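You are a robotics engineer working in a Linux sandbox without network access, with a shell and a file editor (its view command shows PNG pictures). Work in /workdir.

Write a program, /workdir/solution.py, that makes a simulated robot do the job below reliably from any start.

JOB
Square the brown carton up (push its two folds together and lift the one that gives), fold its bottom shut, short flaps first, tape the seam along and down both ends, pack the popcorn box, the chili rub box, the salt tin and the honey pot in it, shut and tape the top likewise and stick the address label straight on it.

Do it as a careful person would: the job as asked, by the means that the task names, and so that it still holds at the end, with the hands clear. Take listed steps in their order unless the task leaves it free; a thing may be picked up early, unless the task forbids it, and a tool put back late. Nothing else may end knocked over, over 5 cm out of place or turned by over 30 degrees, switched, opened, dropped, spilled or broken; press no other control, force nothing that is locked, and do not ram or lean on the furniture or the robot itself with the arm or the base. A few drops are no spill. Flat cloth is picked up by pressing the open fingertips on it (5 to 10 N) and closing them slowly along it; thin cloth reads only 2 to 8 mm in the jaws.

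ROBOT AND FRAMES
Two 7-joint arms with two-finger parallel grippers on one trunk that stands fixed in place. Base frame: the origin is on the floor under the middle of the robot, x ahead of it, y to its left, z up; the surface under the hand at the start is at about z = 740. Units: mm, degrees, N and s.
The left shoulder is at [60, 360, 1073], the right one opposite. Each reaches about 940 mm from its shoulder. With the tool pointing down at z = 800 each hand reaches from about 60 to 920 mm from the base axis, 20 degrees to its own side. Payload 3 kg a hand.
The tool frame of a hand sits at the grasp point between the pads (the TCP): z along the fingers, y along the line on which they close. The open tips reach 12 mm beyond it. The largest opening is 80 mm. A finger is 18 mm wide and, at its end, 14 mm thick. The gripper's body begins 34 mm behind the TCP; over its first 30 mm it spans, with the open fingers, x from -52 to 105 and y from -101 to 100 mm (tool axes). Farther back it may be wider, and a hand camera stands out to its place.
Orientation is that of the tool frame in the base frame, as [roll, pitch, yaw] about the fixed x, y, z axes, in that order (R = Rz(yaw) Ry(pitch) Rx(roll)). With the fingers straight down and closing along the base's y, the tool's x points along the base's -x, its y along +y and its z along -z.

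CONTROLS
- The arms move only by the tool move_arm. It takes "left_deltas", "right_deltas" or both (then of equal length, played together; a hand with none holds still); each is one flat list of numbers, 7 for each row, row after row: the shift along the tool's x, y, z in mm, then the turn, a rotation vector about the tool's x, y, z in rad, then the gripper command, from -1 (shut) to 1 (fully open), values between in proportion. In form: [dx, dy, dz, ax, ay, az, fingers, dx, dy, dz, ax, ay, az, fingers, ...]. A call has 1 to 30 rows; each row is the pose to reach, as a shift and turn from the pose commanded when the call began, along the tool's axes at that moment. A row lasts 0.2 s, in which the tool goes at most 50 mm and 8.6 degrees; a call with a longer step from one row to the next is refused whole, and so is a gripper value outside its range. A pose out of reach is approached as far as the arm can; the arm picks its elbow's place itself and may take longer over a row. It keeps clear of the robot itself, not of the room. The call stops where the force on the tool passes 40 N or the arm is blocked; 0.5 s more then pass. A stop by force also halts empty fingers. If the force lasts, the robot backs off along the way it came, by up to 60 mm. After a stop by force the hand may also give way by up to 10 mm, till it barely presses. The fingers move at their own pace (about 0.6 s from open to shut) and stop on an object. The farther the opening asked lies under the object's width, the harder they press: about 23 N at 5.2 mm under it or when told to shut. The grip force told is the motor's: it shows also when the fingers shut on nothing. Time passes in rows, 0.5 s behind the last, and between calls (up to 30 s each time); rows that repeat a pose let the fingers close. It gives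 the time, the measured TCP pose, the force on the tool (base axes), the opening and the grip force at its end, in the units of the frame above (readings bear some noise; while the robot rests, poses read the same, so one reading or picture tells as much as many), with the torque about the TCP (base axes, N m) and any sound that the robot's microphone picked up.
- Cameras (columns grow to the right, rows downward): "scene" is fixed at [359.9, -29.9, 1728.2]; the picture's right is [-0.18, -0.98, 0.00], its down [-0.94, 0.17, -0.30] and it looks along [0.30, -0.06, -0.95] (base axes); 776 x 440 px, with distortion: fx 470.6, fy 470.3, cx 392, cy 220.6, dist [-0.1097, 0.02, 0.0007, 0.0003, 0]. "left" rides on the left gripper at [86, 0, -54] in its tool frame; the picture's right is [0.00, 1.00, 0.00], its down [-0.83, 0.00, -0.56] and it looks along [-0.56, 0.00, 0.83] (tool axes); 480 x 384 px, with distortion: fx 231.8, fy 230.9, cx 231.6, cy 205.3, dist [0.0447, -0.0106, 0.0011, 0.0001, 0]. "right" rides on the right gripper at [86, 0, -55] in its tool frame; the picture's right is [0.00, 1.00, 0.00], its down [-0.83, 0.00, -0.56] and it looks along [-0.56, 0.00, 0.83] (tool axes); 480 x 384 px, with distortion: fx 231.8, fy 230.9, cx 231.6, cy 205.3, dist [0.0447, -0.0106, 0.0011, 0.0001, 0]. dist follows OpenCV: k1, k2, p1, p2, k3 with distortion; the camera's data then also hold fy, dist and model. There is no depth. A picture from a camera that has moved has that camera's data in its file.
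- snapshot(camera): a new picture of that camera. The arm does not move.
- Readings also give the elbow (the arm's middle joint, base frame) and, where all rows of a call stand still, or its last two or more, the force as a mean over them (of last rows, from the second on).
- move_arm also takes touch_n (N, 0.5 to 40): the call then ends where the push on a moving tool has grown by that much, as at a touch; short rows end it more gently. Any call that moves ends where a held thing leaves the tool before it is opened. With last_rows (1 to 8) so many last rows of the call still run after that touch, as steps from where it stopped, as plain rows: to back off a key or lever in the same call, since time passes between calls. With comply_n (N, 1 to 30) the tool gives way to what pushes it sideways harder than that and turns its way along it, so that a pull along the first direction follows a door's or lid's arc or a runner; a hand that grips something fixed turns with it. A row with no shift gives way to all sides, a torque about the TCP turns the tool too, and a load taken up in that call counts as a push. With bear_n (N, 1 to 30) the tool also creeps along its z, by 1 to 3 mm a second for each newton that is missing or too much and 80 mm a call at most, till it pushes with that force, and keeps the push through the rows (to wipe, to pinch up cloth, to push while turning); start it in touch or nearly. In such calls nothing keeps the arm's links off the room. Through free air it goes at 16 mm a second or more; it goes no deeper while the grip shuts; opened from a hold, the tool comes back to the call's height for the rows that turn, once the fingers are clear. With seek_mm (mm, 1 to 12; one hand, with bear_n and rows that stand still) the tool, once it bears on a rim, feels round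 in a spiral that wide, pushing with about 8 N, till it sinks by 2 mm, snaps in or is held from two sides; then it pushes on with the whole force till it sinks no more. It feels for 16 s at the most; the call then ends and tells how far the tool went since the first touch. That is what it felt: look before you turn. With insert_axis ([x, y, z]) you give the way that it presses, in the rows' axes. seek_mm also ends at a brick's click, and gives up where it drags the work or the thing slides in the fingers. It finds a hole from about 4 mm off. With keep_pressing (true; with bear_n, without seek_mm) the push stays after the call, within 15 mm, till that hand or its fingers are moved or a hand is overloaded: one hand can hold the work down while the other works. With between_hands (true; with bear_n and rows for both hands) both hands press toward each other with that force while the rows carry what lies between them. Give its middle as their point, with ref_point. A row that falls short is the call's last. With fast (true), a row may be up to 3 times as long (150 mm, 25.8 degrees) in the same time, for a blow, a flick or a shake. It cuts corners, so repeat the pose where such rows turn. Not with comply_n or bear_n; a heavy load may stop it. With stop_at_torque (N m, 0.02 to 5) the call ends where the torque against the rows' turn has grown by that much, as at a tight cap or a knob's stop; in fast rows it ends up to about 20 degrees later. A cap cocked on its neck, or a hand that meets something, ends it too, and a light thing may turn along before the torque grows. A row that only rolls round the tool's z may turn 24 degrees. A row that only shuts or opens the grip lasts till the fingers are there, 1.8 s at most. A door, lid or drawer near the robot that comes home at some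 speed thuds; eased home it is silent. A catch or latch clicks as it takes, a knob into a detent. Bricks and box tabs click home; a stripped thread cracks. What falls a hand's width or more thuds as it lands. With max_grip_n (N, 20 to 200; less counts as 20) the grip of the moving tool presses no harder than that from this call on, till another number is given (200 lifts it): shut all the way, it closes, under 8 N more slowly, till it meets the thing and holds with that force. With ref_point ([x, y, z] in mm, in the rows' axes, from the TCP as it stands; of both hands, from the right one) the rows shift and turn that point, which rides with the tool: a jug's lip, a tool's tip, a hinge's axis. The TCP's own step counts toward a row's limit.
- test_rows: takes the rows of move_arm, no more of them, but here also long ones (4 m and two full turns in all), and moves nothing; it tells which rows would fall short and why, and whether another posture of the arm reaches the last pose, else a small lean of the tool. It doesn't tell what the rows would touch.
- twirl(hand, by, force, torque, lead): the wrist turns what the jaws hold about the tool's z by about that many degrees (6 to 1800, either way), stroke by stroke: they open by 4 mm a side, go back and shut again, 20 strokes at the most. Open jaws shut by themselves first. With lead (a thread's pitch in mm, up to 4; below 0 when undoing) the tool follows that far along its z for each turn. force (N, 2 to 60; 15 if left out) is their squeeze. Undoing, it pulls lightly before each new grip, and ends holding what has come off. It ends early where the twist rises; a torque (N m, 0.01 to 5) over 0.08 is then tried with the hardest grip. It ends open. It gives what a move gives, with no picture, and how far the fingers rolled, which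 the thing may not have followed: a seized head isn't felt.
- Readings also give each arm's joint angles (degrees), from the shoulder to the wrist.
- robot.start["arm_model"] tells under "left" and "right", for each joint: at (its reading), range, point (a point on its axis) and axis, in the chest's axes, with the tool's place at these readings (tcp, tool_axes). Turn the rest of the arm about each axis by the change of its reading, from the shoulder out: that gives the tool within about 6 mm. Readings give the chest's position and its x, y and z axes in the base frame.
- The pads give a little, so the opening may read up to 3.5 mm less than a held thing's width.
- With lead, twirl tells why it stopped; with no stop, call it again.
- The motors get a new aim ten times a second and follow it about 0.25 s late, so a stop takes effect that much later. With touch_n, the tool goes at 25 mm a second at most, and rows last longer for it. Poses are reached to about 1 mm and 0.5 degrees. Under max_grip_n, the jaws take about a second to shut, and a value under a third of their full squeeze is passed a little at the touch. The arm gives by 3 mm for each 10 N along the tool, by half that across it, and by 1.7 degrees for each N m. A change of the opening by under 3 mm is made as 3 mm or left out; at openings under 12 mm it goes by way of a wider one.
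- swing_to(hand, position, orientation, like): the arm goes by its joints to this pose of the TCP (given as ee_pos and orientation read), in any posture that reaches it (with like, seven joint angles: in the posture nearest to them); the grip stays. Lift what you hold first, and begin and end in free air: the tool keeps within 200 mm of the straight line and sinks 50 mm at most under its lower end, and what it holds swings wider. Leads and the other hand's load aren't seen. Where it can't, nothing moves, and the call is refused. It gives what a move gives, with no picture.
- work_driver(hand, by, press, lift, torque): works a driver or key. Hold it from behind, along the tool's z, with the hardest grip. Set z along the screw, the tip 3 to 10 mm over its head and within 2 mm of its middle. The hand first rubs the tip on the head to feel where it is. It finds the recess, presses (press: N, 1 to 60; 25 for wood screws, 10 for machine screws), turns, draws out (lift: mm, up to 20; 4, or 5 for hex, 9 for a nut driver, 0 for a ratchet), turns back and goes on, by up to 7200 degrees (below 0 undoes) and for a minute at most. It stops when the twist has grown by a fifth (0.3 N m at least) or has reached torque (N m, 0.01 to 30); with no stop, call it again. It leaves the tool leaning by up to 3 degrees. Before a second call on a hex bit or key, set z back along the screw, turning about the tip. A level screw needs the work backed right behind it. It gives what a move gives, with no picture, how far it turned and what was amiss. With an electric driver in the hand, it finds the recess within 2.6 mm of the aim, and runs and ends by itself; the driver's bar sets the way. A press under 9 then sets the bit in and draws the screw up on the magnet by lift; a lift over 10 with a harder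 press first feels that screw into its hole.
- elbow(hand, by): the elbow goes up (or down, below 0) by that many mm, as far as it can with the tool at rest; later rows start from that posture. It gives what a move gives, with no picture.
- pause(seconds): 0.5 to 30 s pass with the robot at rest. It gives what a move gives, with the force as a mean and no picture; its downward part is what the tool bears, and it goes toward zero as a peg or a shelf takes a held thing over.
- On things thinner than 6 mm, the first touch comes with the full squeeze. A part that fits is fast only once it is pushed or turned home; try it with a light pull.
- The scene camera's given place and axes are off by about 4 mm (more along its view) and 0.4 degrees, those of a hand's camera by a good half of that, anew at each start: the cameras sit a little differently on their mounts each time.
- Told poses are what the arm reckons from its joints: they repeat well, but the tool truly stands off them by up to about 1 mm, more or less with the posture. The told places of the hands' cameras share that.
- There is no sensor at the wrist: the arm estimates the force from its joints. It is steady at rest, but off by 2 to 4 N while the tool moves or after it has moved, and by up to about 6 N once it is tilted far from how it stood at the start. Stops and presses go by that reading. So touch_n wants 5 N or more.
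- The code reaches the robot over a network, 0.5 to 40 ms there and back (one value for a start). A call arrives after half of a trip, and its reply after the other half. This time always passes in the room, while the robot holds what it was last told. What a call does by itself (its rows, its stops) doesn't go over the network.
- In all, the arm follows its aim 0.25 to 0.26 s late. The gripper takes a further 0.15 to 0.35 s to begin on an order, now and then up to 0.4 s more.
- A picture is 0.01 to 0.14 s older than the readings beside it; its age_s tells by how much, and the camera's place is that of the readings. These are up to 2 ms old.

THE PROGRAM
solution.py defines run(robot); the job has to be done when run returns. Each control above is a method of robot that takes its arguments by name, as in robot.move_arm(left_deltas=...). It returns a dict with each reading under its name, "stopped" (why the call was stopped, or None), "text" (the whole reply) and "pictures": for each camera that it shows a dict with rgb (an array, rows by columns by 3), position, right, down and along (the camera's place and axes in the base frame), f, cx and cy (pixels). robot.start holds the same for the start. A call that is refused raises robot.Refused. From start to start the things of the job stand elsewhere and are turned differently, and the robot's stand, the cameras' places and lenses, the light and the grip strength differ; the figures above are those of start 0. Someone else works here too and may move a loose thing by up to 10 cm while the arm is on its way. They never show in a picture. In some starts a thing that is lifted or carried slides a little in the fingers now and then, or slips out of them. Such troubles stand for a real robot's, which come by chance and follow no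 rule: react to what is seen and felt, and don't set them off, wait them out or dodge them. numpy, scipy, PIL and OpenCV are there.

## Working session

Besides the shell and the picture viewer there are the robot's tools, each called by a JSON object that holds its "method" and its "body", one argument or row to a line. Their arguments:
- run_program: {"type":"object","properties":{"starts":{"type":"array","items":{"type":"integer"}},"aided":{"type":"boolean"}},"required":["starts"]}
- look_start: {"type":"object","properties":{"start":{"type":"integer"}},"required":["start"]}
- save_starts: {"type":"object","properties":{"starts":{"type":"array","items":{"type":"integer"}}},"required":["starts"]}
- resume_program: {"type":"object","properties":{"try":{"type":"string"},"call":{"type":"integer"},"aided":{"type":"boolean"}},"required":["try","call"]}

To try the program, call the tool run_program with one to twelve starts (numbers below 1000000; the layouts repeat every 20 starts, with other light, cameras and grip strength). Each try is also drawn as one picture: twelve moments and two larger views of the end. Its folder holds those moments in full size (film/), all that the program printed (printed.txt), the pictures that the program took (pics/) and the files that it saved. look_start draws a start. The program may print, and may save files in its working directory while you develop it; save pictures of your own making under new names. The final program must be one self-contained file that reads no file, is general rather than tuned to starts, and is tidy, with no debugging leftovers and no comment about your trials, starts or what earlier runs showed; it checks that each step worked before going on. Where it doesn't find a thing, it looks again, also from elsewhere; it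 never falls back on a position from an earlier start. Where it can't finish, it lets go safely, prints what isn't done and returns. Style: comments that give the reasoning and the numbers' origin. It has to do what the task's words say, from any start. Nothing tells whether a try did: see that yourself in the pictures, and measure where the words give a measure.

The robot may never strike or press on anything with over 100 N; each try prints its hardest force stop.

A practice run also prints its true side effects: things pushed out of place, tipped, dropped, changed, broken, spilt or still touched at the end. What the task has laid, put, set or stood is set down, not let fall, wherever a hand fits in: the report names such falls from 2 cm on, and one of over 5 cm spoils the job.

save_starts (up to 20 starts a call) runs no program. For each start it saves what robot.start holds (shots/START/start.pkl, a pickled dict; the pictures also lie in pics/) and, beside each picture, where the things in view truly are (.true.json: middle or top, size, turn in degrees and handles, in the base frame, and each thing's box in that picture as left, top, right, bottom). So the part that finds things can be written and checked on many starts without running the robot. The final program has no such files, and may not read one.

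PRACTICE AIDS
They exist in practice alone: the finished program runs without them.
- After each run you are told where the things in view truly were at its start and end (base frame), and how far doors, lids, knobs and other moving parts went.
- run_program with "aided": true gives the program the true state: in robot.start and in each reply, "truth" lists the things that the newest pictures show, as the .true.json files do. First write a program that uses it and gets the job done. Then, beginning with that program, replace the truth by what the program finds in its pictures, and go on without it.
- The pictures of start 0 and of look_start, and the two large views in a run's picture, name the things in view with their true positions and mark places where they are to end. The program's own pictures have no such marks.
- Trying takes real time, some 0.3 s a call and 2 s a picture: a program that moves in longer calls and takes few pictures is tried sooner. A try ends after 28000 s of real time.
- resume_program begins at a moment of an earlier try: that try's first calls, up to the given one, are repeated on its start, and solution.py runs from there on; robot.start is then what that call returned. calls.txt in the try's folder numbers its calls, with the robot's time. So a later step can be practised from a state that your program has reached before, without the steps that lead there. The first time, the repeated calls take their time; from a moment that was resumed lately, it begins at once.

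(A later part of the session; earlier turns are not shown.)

View /tmp/m.png

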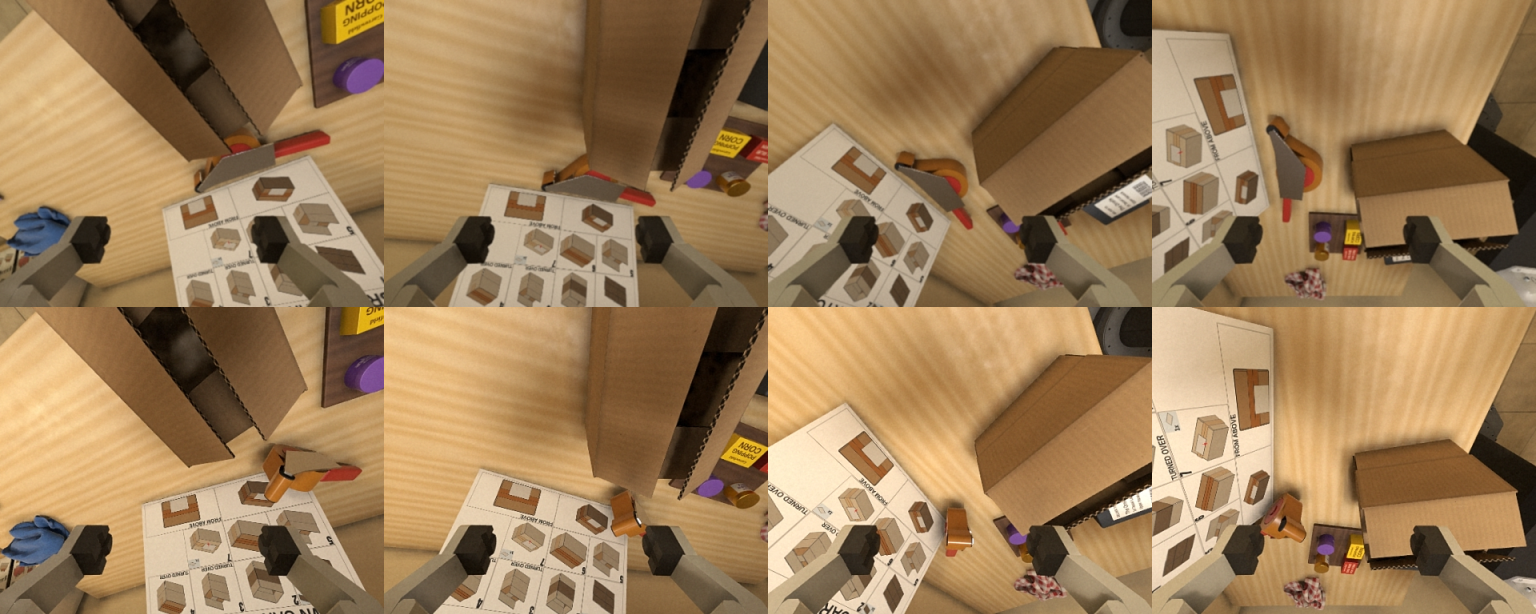

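```bash
cd /workdir && ls && cat mk.sh && wc -l src/*.py
```

```text
__pycache__
c_job_v1.py
dd.py
dev.py
devtail.py
fake.py
kin.py
lg.sh
lg8.sh
lib0.py
mk.sh
mont.py
pics
runs
se.py
search.py
sheet.py
shots
solution.py
src
src_v2
src_v3
src_v4
src_v5
start0
steps.py
t1.py
t_all.py
t_box.py
t_col.py
t_fall.py
t_flap.py
t_flap2.py
t_good.py
t_held.py
t_hsv.py
t_ik.py
t_ik2.py
t_ik3.py
t_k.py
t_lab.py
t_mask.py
t_one.py
t_pad.py
t_pick.py
t_right.py
t_see.py
t_show.py
t_sw.py
t_tape.py
t_tape2.py
t_tp.py
tab.py
v
vis0.py
vt.py
x1.py
x2.py
x3.py
x4.py
x5.py
x6.py
x7.py
x8.py
x_shoot.py
#!/bin/bash
# mk.sh truth|dev|final [extra.py]
cd /workdir
B=src/b_see.py; [ -f $B ] || B=src/b_stub.py
cat src/a_base.py $B src/c_job.py > solution.py
[ "$1" = final ] && exit 0
[ "$1" = truth ] && echo "USE_TRUTH = True" >> solution.py
[ -n "$2" ] && cat $2 >> solution.py
cat devtail.py >> solution.py
python -c "import ast;ast.parse(open('solution.py').read())"
  221 src/a_base.py
  455 src/b_see.py
   23 src/b_stub.py
  836 src/c_job.py
 1535 total
```

```bash
cd /workdir && cat src/a_base.py
```

```text
"""Sets up the brown carton, packs it, tapes it shut and labels it.

The way through the job follows from how the things behave:
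- The flat carton opens only when its folds are pushed together while one of them is lifted.
- Creases spring back by 50 to 60 degrees, but creep when they are held. So walls and short flaps
  are bent well past their place and held there, and one hand holds the long flaps down while the
  other one tapes.
- The carton is light and slides easily. It is worked on from two sides at once, and it is moved
  to wherever both arms reach for the next step.

Everything is found by laying a model of its edges on the hand cameras' pictures. The sizes in the
models are measured on the things themselves. Each step checks its result by sight, feel or sound;
after a failure the hands let go, look again and repeat the step. Units: mm, degrees, N and s.
"""
import re
from collections import namedtuple
from contextlib import suppress
from copy import copy
from functools import partial
from itertools import cycle, product

import cv2
import numpy as np
from scipy.ndimage import map_coordinates
from scipy.spatial.transform import Rotation, Slerp

# ---------------------------------------------------------------------------- geometry
HANDS = ("left", "right")
X, Y, Z = np.eye(3)
TABLE = 740.0  # the surface under the hands, from the job's description


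def cs(angle):
    return np.cos(np.radians(angle))


def sn(angle):
    return np.sin(np.radians(angle))


def level(heading):
    """The level unit vector with this heading."""
    return np.array([cs(heading), sn(heading), 0.0])


def point(xy, z):
    return np.array([xy[0], xy[1], z], float)


def unit(v):
    return np.asarray(v, float) / np.linalg.norm(v)


def turned(axis, angle):
    """The matrix of a turn about this axis."""
    return Rotation.from_rotvec(unit(axis) * np.radians(angle)).as_matrix()


def euler(angles):
    """The matrix for a yaw, a pitch and a roll."""
    return Rotation.from_euler("ZYX", angles, degrees=True).as_matrix()


def frame(z, x):
    """Tool axes with the fingers along z and the camera's side as near to x as can be."""
    z = unit(z)
    x = unit(x - z * (x @ z))
    return np.column_stack([x, np.cross(z, x), z])


def leaning(side, lean):
    """Fingers down, the wrist leaning by `lean` toward `side`, the camera on that side."""
    return frame(-side * sn(lean) - Z * cs(lean), side * cs(lean) - Z * sn(lean))


def reaching(heading, lean):
    """Fingers down and, by `lean`, toward the heading; the camera on that side."""
    return leaning(level(heading), -lean)


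def placed(feature, where, axes):
    """The tool pose that brings `feature` (tool frame) to `where`."""
    return where - axes @ np.asarray(feature, float), axes


def sides(left):
    """Each hand with the side that it works from."""
    return (("left", left), ("right", -left))


# Places on the hand. The tips are 12 mm beyond the TCP and a finger is 18 mm wide; the outer edge
# is the one on the camera's side.
TIP = (0, 0, 12)
INNER_EDGE = (-9, 0, 12)
OUTER_EDGE = (9, 0, 12)
DOWN = leaning(-X, 0)


class Trouble(Exception):
    """A step did not go as it should."""


class OutOfReach(Trouble):
    """The hand has gone only as far as the arm can."""


def check(holds, otherwise):
    if not holds:
        raise Trouble(otherwise)


# ---------------------------------------------------------------------------- moving
class Arms:
    """Moves the hands through poses (position, axes) in the base frame. `aim` is the commanded
    pose, from which the rows of a call count; a hand that presses on something stands off it."""

    def __init__(self, robot):
        self.robot, self.now = robot, robot.start
        self.aim = {hand: self.pose(hand) for hand in HANDS}
        self.opening = {hand: 80.0 for hand in HANDS}
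        self.sounds = []

    def pose(self, hand):
        axes = Rotation.from_euler("xyz", self.now[hand + "_orientation"], degrees=True)
        return np.array(self.now[hand + "_ee_pos"], float), axes.as_matrix()

    def force(self, hand):
        return np.array(self.now[hand + "_force"], float)

    def width(self, hand):
        return self.now[hand + "_width"]

    def joints(self, hand):
        return np.array(self.now[hand + "_joint angles"], float)

    def go(self, *stations, step=45, turn=8, rows=1, jaws=None, **options):
        """Straight lines through stations ({hand: pose}), by at most `step` mm and `turn` degrees
        a row (the robot allows 50 and 8.6) and in at least `rows` rows to each. Returns whether a
        touch that was asked for ended the move."""
        self.opening.update(jaws or {})
        paths = {hand: [] for station in stations for hand in station}
        at = {hand: self.aim[hand] for hand in paths}
        for station in stations:
            count = rows
            for hand, (p, axes) in station.items():
                angle = np.degrees(Rotation.from_matrix(at[hand][1].T @ axes).magnitude())
                need = max(np.linalg.norm(p - at[hand][0]) / step, angle / turn)
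                count = max(count, int(np.ceil(need)))
            for hand, (p0, axes0) in at.items():
                p1, axes1 = at[hand] = station.get(hand, at[hand])
                between = Slerp([0, 1], Rotation.from_matrix([axes0, axes1]))
                paths[hand] += [(p0 + (p1 - p0) * k, between(k).as_matrix())
                                for k in np.linspace(0, 1, count + 1)[1:]]
        total = len(next(iter(paths.values())))
        return any(self.play({hand: path[first:first + 30] for hand, path in paths.items()}, options)
                   for first in range(0, total, 30))

    def call(self, control, **arguments):
        """Keeps the readings of the reply, and the words for what the microphone picked up."""
        try:
            self.now = getattr(self.robot, control)(**arguments)
        except self.robot.Refused as refusal:
            raise Trouble(f"{control} was refused: {refusal}") from None
        self.sounds += re.findall(r"\w+", " ".join(re.findall("heard:(.*)", self.now["text"])))

    def play(self, paths, options):
        """One call of move_arm. Any stop but a touch that was asked for is Trouble."""
        deltas = {}
        for hand, path in paths.items():
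            p0, axes0 = self.aim[hand]
            deltas[hand + "_deltas"] = [
                float(value) for p, axes in path
                for value in (*axes0.T @ (p - p0), *Rotation.from_matrix(axes0.T @ axes).as_rotvec(),
                              self.opening[hand] / 40 - 1)]
        self.call("move_arm", **deltas, **options)
        stopped = self.now["stopped"]
        if not stopped and "out of reach" not in self.now["text"]:
            self.aim.update({hand: path[-1] for hand, path in paths.items()})
            return False
        self.settle()
        if not stopped:
            raise OutOfReach("a pose is out of reach")
        check("as much as was asked" in stopped, stopped)
        return True

    def settle(self):
        """After a stop the robot's aim is where it stands, no longer where it was sent."""
        self.aim = {hand: self.pose(hand) for hand in HANDS}

    def shift(self, **by):
        self.go({hand: (self.aim[hand][0] + d, self.aim[hand][1]) for hand, d in by.items()}, step=30)

    def grip(self, hand, opening):
        """Returns the width that the jaws come to. Five rows cover their delay and their travel."""
        self.go({hand: self.aim[hand]}, rows=5, jaws={hand: opening})
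        return self.width(hand)

    def wait(self, seconds):
        self.call("pause", seconds=seconds)

    def swing(self, hand, pose, like):
        """Goes to the pose by the joints, ending in the posture nearest to `like`."""
        orientation = Rotation.from_matrix(pose[1]).as_euler("xyz", degrees=True)
        self.call("swing_to", hand=hand, position=pose[0].tolist(), orientation=orientation.tolist(),
                  like=[float(angle) for angle in like])
        self.aim[hand] = pose
        if self.now["stopped"]:
            self.settle()
            raise Trouble("the swing was stopped: " + self.now["stopped"])

    def feel(self, station, depths, push, enough):
        """Goes on through station(depth) till push() has grown by `enough` since the first
        depth, which is to be in free air. Returns that depth, or None if nothing resisted.
        Unlike a stop by touch_n, this leaves the push on, also that of the other hand."""
        self.go(station(depths[0]), step=6)
        free = push()
        for depth in depths[1:]:
            self.go(station(depth), step=3)
            if push() - free >= enough:
                return depth
        return None
```

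```bash
cd /workdir && cat src/b_see.py
```

```text
# ---------------------------------------------------------------------------- shapes
Thing = namedtuple("Thing", "xy yaw")
# The carton while it lies on a long wall: the middle of the left fold, the heading from there to
# the right fold, and the angle by which the ring of walls has opened (2 when flat, 90 when square).
Sleeve = namedtuple("Sleeve", "fold yaw ring")
Good = namedtuple("Good", "width depth height form colour")
Lying = namedtuple("Lying", "xy yaw floor good")
GOODS = {"popcorn box": Good(72, 50, 38, "box", "yellow"), "chili rub box": Good(72, 46, 32, "box", "red"),
         "salt tin": Good(53, 53, 40, "can", "purple"), "honey pot": Good(49, 49, 46, "can", "yellow")}
BOARD, FEEDER = TABLE + 12, TABLE + 75  # the tops of the goods' board and of the label's feeder
# The ways in which the gun comes to rest, as its pitch, its roll and the height of its origin: on its
# side, upside down, and on the rim of its roll with its tail or its head down.
GUN_RESTS = ((0, 0, TABLE + 29), (-3, 177, TABLE + 24), (-21, -90, TABLE + 52), (25, -90, TABLE + 110))
CARD = 3.5  # the card's thickness; the walls are 220 and 150 long and 106 high, the flaps 76 wide


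class Box(namedtuple("Box", "centre heading skew short_flaps long_flaps bottom_up")):
    """The standing carton, heading along its seam. The angles of its upper flaps, (far, near) and
    (left, right), are 0 upright, 90 shut and below 0 when they hang out."""

    @property
    def rim(self):
        """The height of the long flaps' creases. Bottom up, the carton stands on its top flaps."""
        return TABLE + 106 + (76.5 if self.bottom_up else 1.5)

    def is_at(self, centre, heading):
        return np.linalg.norm(self.centre - centre) < 12 and abs(self.heading - heading) < 4

    def gap(self, xy, overhang=0):
        """How far xy lies outside the walls, or outside long flaps that hang out by `overhang`."""
        local = point(xy - self.centre, 0) @ turned(Z, self.heading)
        return np.linalg.norm(np.maximum(abs(local[:2]) - (110, 75 + overhang), 0))


class Shape(namedtuple("Shape", "points runs swell panels paint")):
    """An outline in short pieces (middle, run, and half the sheet's thickness along its normal),
    the panels that may hide it (corner and two sides), and points that bear the thing's colour."""

    def join(self, *others):
        return Shape(*map(np.concatenate, zip(self, *others)))

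    def painted(self, points):
        return self._replace(paint=np.array(points, float))

    def moved(self, axes, origin):
        panels = self.panels @ axes.T
        panels[:, 0] += origin
        return Shape(self.points @ axes.T + origin, self.runs @ axes.T, self.swell @ axes.T, panels,
                     self.paint @ axes.T + origin)


def grid(xs, ys, zs):
    return np.array(list(product(xs, ys, zs)), float)


def sheets(panels, thickness=0.01, pieces=10):
    """Flat panels, each with its four edges."""
    panels = np.array(panels, float)
    corner, a, b = panels[:, 0], panels[:, 1], panels[:, 2]
    starts, edges = np.stack([corner, corner + a, corner + a + b, corner + b], 1), np.stack([a, b, -a, -b], 1)
    points = starts[:, :, None] + edges[:, :, None] * ((np.arange(pieces) + 0.5) / pieces)[:, None]
    normal = np.cross(a, b)
    swell = normal * thickness / 2 / np.linalg.norm(normal, axis=1, keepdims=True)
    return Shape(points.reshape(-1, 3), np.repeat(edges.reshape(-1, 3), pieces, 0) / pieces,
                 np.repeat(swell, 4 * pieces, 0), panels, np.zeros((0, 3)))


def line(corners, pieces=1):
    """An edge through the corners that hides nothing."""
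    corners = np.array(corners, float)
    runs = np.diff(corners, axis=0) / pieces
    points = (corners[:-1, None] + runs[:, None] * (np.arange(pieces) + 0.5)[:, None]).reshape(-1, 3)
    return Shape(points, np.repeat(runs, pieces, 0), 0 * points + 0.005 * Z, np.zeros((0, 3, 3)), np.zeros((0, 3)))


def circle(radius, step=10):
    return np.array([level(angle) for angle in range(0, 361, step)]) * radius


def sleeve_shape(ring):
    """Origin at the left fold, x along the wall that lies on the table. The flaps stand straight
    out; the short ones are hinged a card's thickness nearer, and 2 mm slots part them all."""
    short, long = 150 * (X * cs(ring) + Z * sn(ring)), 220 * X
    panels, corner = [], point((0, 0), TABLE + 3.5)
    for side, end in ((short, 126), (long, 129.5), (-short, 126), (-long, 129.5)):
        along = unit(side)
        middle = corner + np.cross(along, Y) * CARD / 2
        panels.append((middle - 53 * Y, side, 106 * Y))
        panels += [(middle + 2 * along + 53 * y, side - 4 * along, (end - 53) * y) for y in (Y, -Y)]
        corner = corner + side
    return sheets(panels, CARD)


def box_shape(rim, skew, left, right, far, near):
    """Origin under the middle, x along the long walls; `skew` is how far it is out of square."""
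    short, long = 150 * level(90 + skew), 220 * X
    panels, corner = [], point(-(short + long) / 2, TABLE)
    for side, angle, hinge in zip((long, short, -long, -short), (right, far, left, near), (rim, rim - CARD) * 2):
        along = unit(side)
        inward = np.cross(Z, along)
        middle = corner - inward * CARD / 2
        panels.append((middle, side, Z * (hinge - TABLE)))
        panels.append((point(middle, hinge) + 2 * along, side - 4 * along, 76 * (Z * cs(angle) + inward * sn(angle))))
        corner = corner + side
    return sheets(panels, CARD)


def gun_shape():
    """The tape gun lying on its side: the red handle's top, the red hub and the roll round it.
    Origin at the place to grip, which is as near to the roll as the fingers fit; x toward the head."""
    hub = np.array([74.5, 29.0, 795.0])
    handle = sheets([((-113, -10.3, 783), 128 * X, 20.6 * Y)]).painted(grid((-95, -50, -5), (-7, 0, 7), [783]))
    return handle.join(line(hub + circle(37)).painted(hub + circle(26, 40)), line(hub + circle(54)))


def fallen_gun_shape():
    """The gun from any side, about its handle's axis: the handle, the frame's plate, the hub, and
    both rims of roll and roller. Panels within the plate and the roll hide what lies behind them."""
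    corner, a, b, c = np.array([-113, -10.3, -13]), 128 * X, 20.6 * Y, 26 * Z
    handle = sheets([(corner, a, b), (corner + c, a, b), (corner, a, c), (corner + b, a, c)], pieces=4)
    plate = [point(xy, -28) for xy in ((0, -14), (140, -28), (180, -39), (185, -31), (106, 41), (0, 41), (0, -14))]
    roll, roller = np.array([74.5, 29, 0]), np.array([180.5, -32.5, 0])
    rims = [line(middle + z * Z + circle(radius, step)) for z in (-23, 25)
            for middle, radius, step in ((roll, 54, 15), (roller, 12, 45))]
    inside = sheets([(roll - 53 * level(k) - 23 * Z, 106 * level(k), 48 * Z) for k in (0, 45, 90, 135)]
                    + [(plate[5], 106 * X, -58 * Y), (plate[4], -60 * X, (72, -65, 0))], pieces=0)
    return handle.join(line(plate, 6), *rims, line(roll + 25 * Z + circle(37, 20)), inside).painted(
        grid((-105, -75, -45, -15), (-4, 4), [0]))


def good_shape(good, floor):
    """y along its width, where the jaws are to close. A "roll" is a can on its side."""
    half = np.array([good.depth, good.width, good.height]) / 2
    middle = Z * (floor + half[2])
    if good.form == "can":
        lid = middle + Z * half[2]
        return line(lid + circle(half[0])).painted(lid + circle(0.8 * half[0], 30))
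    a, b, up = np.diag(2 * half)
    if good.form == "roll":
        arc = circle(half[0])[:19, [0, 2, 1]]
        ends = [line(middle + side * b / 2 + arc) for side in (1, -1)]
        paint = middle + grid((-0.8, 0, 0.8), (-0.8, 0, 0.8), [0]) * half
        return sheets([(middle - (a + b) / 2, a, b)]).join(*ends).painted(paint)
    foot = middle - half
    walls = sheets([(foot, a, up), (foot + b, a, up), (foot, b, up), (foot + a, b, up)], pieces=4)
    paint = middle + grid((-1, 1), (-1, -0.4, 0.4, 1), (-1, 1)) * (half - 3)  # the print is in the middle
    return sheets([(foot + up, a, b)]).join(walls).painted(paint)


def tipped(good):
    """The good lying on its side."""
    if good.form == "box":
        return good._replace(depth=good.height, height=good.depth)
    return good._replace(width=good.height, height=good.width, form="roll")


def label_shape(height):
    return sheets([((-57, -38, height), 114 * X, 76 * Y)]).painted(grid((-48, 0, 48), (-32, 0, 32), [height]))


def pads_shape():
    """The black pads of the open fingers as the hand's own camera sees them, in the tool frame."""
    left, right = (line([(7.4, y * 40.5, 10.6), (7.4, y * 50.5, 10.6), (7.4, y * 50.5, -4.7)], 5).join(
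        line([(7.4, y * 49.5, -4.7), (-10.2, y * 49.5, -4.7), (-10.2, y * 41, -4.7)], 5)) for y in (1, -1))
    return left.join(right)


# ---------------------------------------------------------------------------- seeing
# Card and table may be equally bright, so edges are sought in brightness and in two colour contrasts:
# a fine one that parts one brown from another, and red against blue. They are mixed from logarithms,
# whose steps do not depend on exposure or colour cast.
TONES = np.array([[1 / 3, 1 / 3, 1 / 3], [3.6, -5, 1.4], [1, 0, -1]], np.float32)
DIRECTIONS = 12
# Hue, its spread and the least saturation of the gun and the chili rub, the popcorn and the honey,
# and the salt tin.
COLOURS = {"red": (4, 13, 0.52), "yellow": (42, 19, 0.66), "purple": (290, 55, 0.25)}


class View:
    """A picture without its distortion, and how clear an edge of each direction is at each pixel."""

    def __init__(self, picture):
        camera = np.array([[picture["f"], 0, picture["cx"]], [0, picture["fy"], picture["cy"]], [0, 0, 1]])
        rgb, distortion = np.asarray(picture["rgb"], np.float32), np.array(picture["dist"], float)
        self.size = np.array(rgb.shape[1::-1])
        maps = cv2.initUndistortRectifyMap(camera, distortion, None, camera, self.size, cv2.CV_32FC1)
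        rgb = cv2.remap(rgb, *maps, cv2.INTER_LINEAR, borderMode=cv2.BORDER_REPLICATE)
        self.eye = np.array(picture["position"], float)
        self.lens = camera @ np.array([picture[axis] for axis in ("right", "down", "along")])
        logs = cv2.GaussianBlur(np.log(rgb + 16), (0, 0), 0.8)
        tones, self.redness = logs @ TONES.T, logs[..., 0] - logs[..., 1]
        slope_x, slope_y = (cv2.Sobel(tones, -1, *order) / 8 for order in ((1, 0), (0, 1)))
        column, row = np.meshgrid(np.arange(-5, 6), np.arange(-5, 6))
        edges = []
        for angle in np.arange(DIRECTIONS) * 180 / DIRECTIONS:
            # Averaging along the edge quiets grain and print. Steps saturate from 6 % a pixel on, so
            # that a faint edge of card counts beside a bold one, and only what stands out is kept.
            c, s = float(cs(angle)), float(sn(angle))
            stroke = np.exp(-((column * c + row * s) / 4.5) ** 2 - ((row * c - column * s) / 0.6) ** 2)
            step = cv2.filter2D(slope_y * c - slope_x * s, -1, stroke / stroke.sum())
            step = np.sqrt(np.einsum("ijk,ijk->ij", step, step))
            step = step / (step + 0.06)
            edges.append(step - cv2.blur(step, (13, 13)))
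        self.edges = np.array(edges)
        self.edges[:, (0, -1)] = self.edges[:, :, (0, -1)] = 0
        self.wide_edges = np.array([cv2.dilate(edge, np.ones((3, 3))) for edge in self.edges])
        hue, saturation, value = cv2.split(cv2.cvtColor(cv2.GaussianBlur(rgb, (0, 0), 1.2) / 255, cv2.COLOR_RGB2HSV))
        self.masks = {colour: (abs((hue - middle + 180) % 360 - 180) < spread) & (saturation > least) & (value > 0.1)
                      for colour, (middle, spread, least) in COLOURS.items()}
        self.masks["white"] = (saturation < 0.25) & (value > 0.45)

    def in_frame(self, origin, axes):
        """The same view, taking points of another frame."""
        view = copy(self)
        view.eye, view.lens = (self.eye - origin) @ axes, self.lens @ axes
        return view

    def pixels(self, points):
        ray = (points - self.eye) @ self.lens.T
        return ray[..., :2] / np.maximum(ray[..., 2:], 1)

    def index(self, pixels):
        column, row = np.moveaxis(np.clip(np.rint(pixels), 0, self.size - 1).astype(int), -1, 0)
        return row, column

    def shows(self, colour, points):
        return self.masks[colour][self.index(self.pixels(points))]

    def shows_tape(self, points, across):
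        """The tape is 48 wide and, in light or shade, 10 to 20 % redder than the card beside it."""
        here, left, right = (self.redness[self.index(self.pixels(points + across * aside))] for aside in (0, 48, -48))
        return np.mean(here - (left + right) / 2 > 0.05) > 0.75

    def outline(self, shape):
        """The pieces in sight: their numbers, their offset to the sheet's contour, their run in pixels."""
        normal = np.cross(shape.panels[:, 1], shape.panels[:, 2])
        normal /= np.linalg.norm(normal, axis=1, keepdims=True)
        to_panel = np.linalg.inv(np.stack([shape.panels[:, 1], shape.panels[:, 2], normal], 1))
        local = (np.vstack([shape.points, self.eye]) - shape.panels[:, :1]) @ to_panel
        there, eye = local[:, :-1], local[:, -1:]
        behind = there[..., 2] * np.sign(eye[..., 2]) < -CARD
        through = there + (eye - there) * (abs(there[..., 2:]) / (abs(there[..., 2:]) + abs(eye[..., 2:]) + 1e-9))
        seen = np.flatnonzero(~(behind & (abs(through[..., :2] - 0.5) < 0.51).all(-1)).any(0))
        # Of the two faces of a thick sheet, the one that bounds it in the picture gives the edge.
        points, runs, swell = shape.points[seen], shape.runs[seen], shape.swell[seen]
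        sight = points - self.eye
        side = -np.sign(np.sum(sight * swell, 1) * np.sum(sight * np.cross(runs, swell), 1))
        return seen, swell * side[:, None], self.pixels(points + runs / 2) - self.pixels(points - runs / 2)


def direction(runs):
    return np.rint(np.arctan2(runs[:, 1], runs[:, 0]) / np.pi * DIRECTIONS).astype(int) % DIRECTIONS


def shared_lengths(pixels, runs):
    """The pieces' lengths in the picture. Those within a pixel or two of one line, like the edges
    of a flap that is seen edge on, share its length."""
    lengths = np.linalg.norm(runs, axis=1, keepdims=True) + 1e-9
    along = runs / lengths
    ahead, aside = (axis @ pixels.T - np.sum(axis * pixels, 1, keepdims=True)
                    for axis in (along, along[:, ::-1] * (-1, 1)))
    half = abs(along @ runs.T) / 2
    overlap = np.maximum(np.minimum(ahead + half, lengths / 2) - np.maximum(ahead - half, -lengths / 2), 0)
    return lengths[:, 0] / np.maximum(1, np.sum(overlap / lengths * np.clip(1.5 - abs(aside) / 2, 0, 1), 1))


class Fit:
    """Lays shape(values) on the edges of some views. The first two values are x and y."""

    def __init__(self, views, shape, colour=None):
        self.views, self.shape, self.colour = views, shape, colour

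    def paint(self, shape, shifts=np.zeros((1, 1, 3))):
        """For each shift, the share of the painted points that show the colour."""
        return np.mean([view.shows(self.colour, shape.paint + shifts).mean(1) for view in self.views], axis=0)

    def score(self, values, shifts=np.zeros((1, 1, 3))):
        """For each shift, the outline's length weighted by how clear its edges are. Pieces on no
        edge (under 0.07) count against it."""
        shape, total, length = self.shape(values), np.zeros(len(shifts)), 0
        paint = self.paint(shape, shifts) if self.colour else total.copy()
        hopeful = paint >= paint.max() / 2
        for view in self.views:
            seen, swell, runs = view.outline(shape)
            lengths = shared_lengths(view.pixels(shape.points[seen] + swell), runs)
            row, column = view.index(view.pixels(shape.points[seen] + swell + shifts[hopeful]))
            total[hopeful] += (view.wide_edges[direction(runs), row, column] - 0.07) @ lengths
            length += lengths.sum()
        return np.where(hopeful, total + 0.3 * paint * length, -np.inf)

    def search(self, values, number, choices, reach=0, step=1):
        """The best of the choices for one of the values, each tried on a grid of places."""
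        offsets = np.arange(-reach, reach + step / 2, step)
        shifts = np.stack(np.meshgrid(offsets, offsets, [0]), -1).reshape(-1, 1, 3)
        tries = np.tile(values, (len(choices), 1))
        tries[:, number] = choices
        scores = np.array([self.score(each, shifts) for each in tries])
        best, shift = np.unravel_index(scores.argmax(), scores.shape)
        tries[best, :2] += shifts[shift, 0, :2]
        return tries[best]

    def place(self, values, reach, step, turn, turn_step):
        """The best place and yaw (the third value) on a grid round the given ones."""
        return self.search(values, 2, values[2] + np.arange(-turn, turn + 1, turn_step), reach, step)

    def refine(self, values, reaches=(4, 3, 2, 2)):
        """Gauss-Newton steps toward the nearest clear edges within so many pixels. Returns the
        values and the support: the share of the outline that lies on an edge."""
        for reach in reaches:
            shape, nudged = self.shape(values), [self.shape(values + d) for d in np.eye(len(values)) * 0.5]
            offsets = np.arange(-reach, reach + 0.1, 0.25)
            normal, gain, found, whole = 0.02 * np.eye(len(values)), 0, 0, 1e-9
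            for view in self.views:
                seen, swell, runs = view.outline(shape)
                lengths = np.linalg.norm(runs, axis=1) + 1e-9
                across = runs[:, ::-1] * (-1, 1) / lengths[:, None]
                pixels = view.pixels(shape.points[seen] + swell)
                column, row = np.moveaxis(pixels[:, None] + offsets[:, None] * across[:, None], -1, 0)
                clear = map_coordinates(view.edges, (direction(runs)[:, None] + 0 * row, row, column), order=1)
                gap = offsets[(clear - 0.04 * (offsets / reach) ** 2).argmax(1)]
                on_edge = (clear.max(1) > 0.08) & (abs(gap) < reach)
                weight = lengths * on_edge * np.minimum(clear.max(1), 0.25) / (1 + (2 * gap / reach) ** 2)
                moves = np.array([view.pixels(each.points[seen] + swell) - pixels for each in nudged])
                slopes = 2 * np.sum(moves * across, 2)
                normal += (slopes * weight) @ slopes.T
                gain += (slopes * weight) @ gap
                found += lengths @ on_edge
                whole += lengths @ ((pixels > 0) & (pixels < view.size)).all(1)
            values = values + np.linalg.solve(normal, gain)
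        return values, found / whole


def lying(model):
    """shape(values) for a model on the table: x, y, yaw, and then the model's own values."""
    return lambda values: model(*values[3:]).moved(turned(Z, values[2]), point(values, 0))


class Sight:
    """Finds the things of the job in the hand cameras' pictures, or gives None."""

    def __init__(self, robot, arms):
        self.robot, self.arms = robot, arms
        self.mount_error = {}

    def picture(self, hand):
        return self.robot.snapshot(camera=hand)["pictures"][hand]

    def view(self, hand):
        """A camera sits a few mm off its told place. The first picture with open jaws shows by how
        much, as the pads' place on the hand is known."""
        view, (tcp, axes) = View(self.picture(hand)), self.arms.pose(hand)
        if hand not in self.mount_error and self.arms.width(hand) > 79:
            fit = Fit([view.in_frame(tcp, axes)], lambda shift: pads_shape().moved(np.eye(3), shift))
            shift, support = fit.refine(fit.place(np.zeros(3), 8, 1, 8, 1))
            if support > 0.9:
                self.mount_error[hand] = shift
        view.eye -= axes @ self.mount_error.get(hand, np.zeros(3))
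        return view

    def carton(self, fit, guess, turn, rings, flaps=()):
        """The better of a search near the guess and one 120 mm round it, as far as someone may
        have moved it. The angles are tried one after the other. Many of the carton's edges are
        too faint to see, so a good half of them will do."""
        near, far = fit.place(guess, 16, 4, 9, 3), fit.place(guess, 120, 6, turn, 4)
        fits = []
        for values in [near] + [far] * bool(abs(far - near).max() > 8):
            for reach, step in ((16, 4), (4, 2)):
                values = fit.place(fit.search(values, 3, rings, reach, step), reach, step, step * 2, step / 2)
                for number, angles in enumerate(flaps, 4):
                    values = fit.search(values, number, angles)
            fits.append(fit.refine(values))
        values, support = max(fits, key=lambda each: fit.score(each[0])[0])
        return values if support > 0.55 else None

    def sleeve(self, views, expected):
        guess = np.array([*expected.fold, expected.yaw, expected.ring], float)
        values = self.carton(Fit(views, lying(sleeve_shape)), guess, 36, range(2, 120, 3))
        return None if values is None else Sleeve(values[:2], *values[2:])

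    def box(self, views, expected):
        """Flaps that lie under others, or under tape, are taken to be shut."""
        free = 0 if min(expected.long_flaps) > 80 else 2 if min(expected.long_flaps) > 30 else 4
        shut = (90,) * (4 - free)
        flaps = (*expected.long_flaps, *expected.short_flaps)[:free]
        guess = np.array([*expected.centre, expected.heading, expected.skew, *flaps], float)
        long, short = range(-90, 91, 5), range(-20, 111, 5)
        values = self.carton(Fit(views, lying(lambda *angles: box_shape(expected.rim, *angles, *shut))), guess,
                             20, range(-36, 37, 3), (long, long, short, short)[:free])
        if values is None:
            return None
        flaps = (*values[4:], *shut)
        return Box(values[:2], values[2], values[3], flaps[2:], flaps[:2], expected.bottom_up)

    def thing(self, views, shape, colour, expected, reach, turn):
        """The best place for a coloured shape, and its merit: 1 if all edges and all the colour are there."""
        fit = Fit(views, lying(lambda: shape), colour)
        values = fit.place(np.array([*expected.xy, expected.yaw], float), reach, 4, turn, 5)
        values, support = fit.refine(fit.place(values, 4, 1, min(turn, 4), 1), (3, 2, 2))
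        merit = 0.7 * support + 0.3 * fit.paint(fit.shape(values))[0]
        return Thing(values[:2], values[2] if turn else expected.yaw), merit

    def gun(self, views, expected):
        gun, merit = self.thing(views, gun_shape(), "red", expected, 140, 30)
        return gun if merit > 0.78 else None

    def fallen_gun(self, views, near, least):
        """The gun's origin, and its yaw, pitch and roll. It lies in one of the ways in which it comes
        to rest, or nearly so if it leans on something."""
        shape, found = fallen_gun_shape(), []
        fit = Fit(views, lambda values: shape.moved(euler(values[2:5]), point(values, values[5])), "red")
        for rest in GUN_RESTS:
            values = fit.place(np.array([*near, 0, *rest]), 260, 5, 180, 5)
            for number in (3, 5, 2):
                values = fit.search(values, number, values[number] + np.arange(-8, 9, 2), 6, 2)
            values, support = fit.refine(values)
            found.append((0.7 * support + 0.3 * fit.paint(fit.shape(values))[0], values))
        merit, values = max(found, key=lambda each: each[0])
        return (point(values, values[5]), values[2:5]) if merit > least else None

    def gun_sag(self):
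        """By how many degrees the held gun's head has sunk about the line on which the jaws close.
        The camera looks down on the handle's tail, whose sides it sees as those of a rounded bar."""
        view = self.view("right").in_frame(*self.arms.pose("right"))

        def clearness(sag, shift):
            axes = turned(Y, sag)
            half = 12.9 / np.sqrt(1 - (17.5 / (view.eye @ axes[:, 2])) ** 2)
            tail = np.linspace(45, 90 - 2.2 * sag, 30)
            edges = (view.pixels(grid(tail, [shift + y], [0]) @ axes.T) for y in (half, -half))
            return sum(view.edges[(direction(edge[-1:] - edge[:1]), *view.index(edge))].mean() for edge in edges)

        return max(product(np.arange(-3, 19, 0.25), np.arange(-1.5, 1.6, 0.25)), key=lambda each: clearness(*each))[0]

    def good(self, views, name, expected, reach):
        """On the board or the table, upright or on its side: the more usual way wins a tie."""
        found = []
        for doubt, good, floor in ((0, GOODS[name], BOARD), (0.03, GOODS[name], TABLE),
                                   (0.05, tipped(GOODS[name]), BOARD), (0.08, tipped(GOODS[name]), TABLE)):
            turn = 0 if good.form == "can" else 90
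            thing, merit = self.thing(views, good_shape(good, floor), good.colour, expected, reach, turn)
            found.append((merit - doubt, Lying(*thing, floor, good)))
        merit, best = max(found, key=lambda each: each[0])
        return best if merit > 0.72 else None

    def still_there(self, views, expected):
        """The fingers hide some of it, so it only has to fit there about as well as anywhere near."""
        shape = good_shape(expected.good, expected.floor)
        here, elsewhere = (self.thing(views, shape, expected.good.colour, expected, reach, 0)[1] for reach in (0, 60))
        return here > max(0.6, elsewhere - 0.07)

    def label(self, views, expected, height):
        label, merit = self.thing(views, label_shape(height), "white", expected, 140, 35)
        return label if merit > 0.78 else None
```

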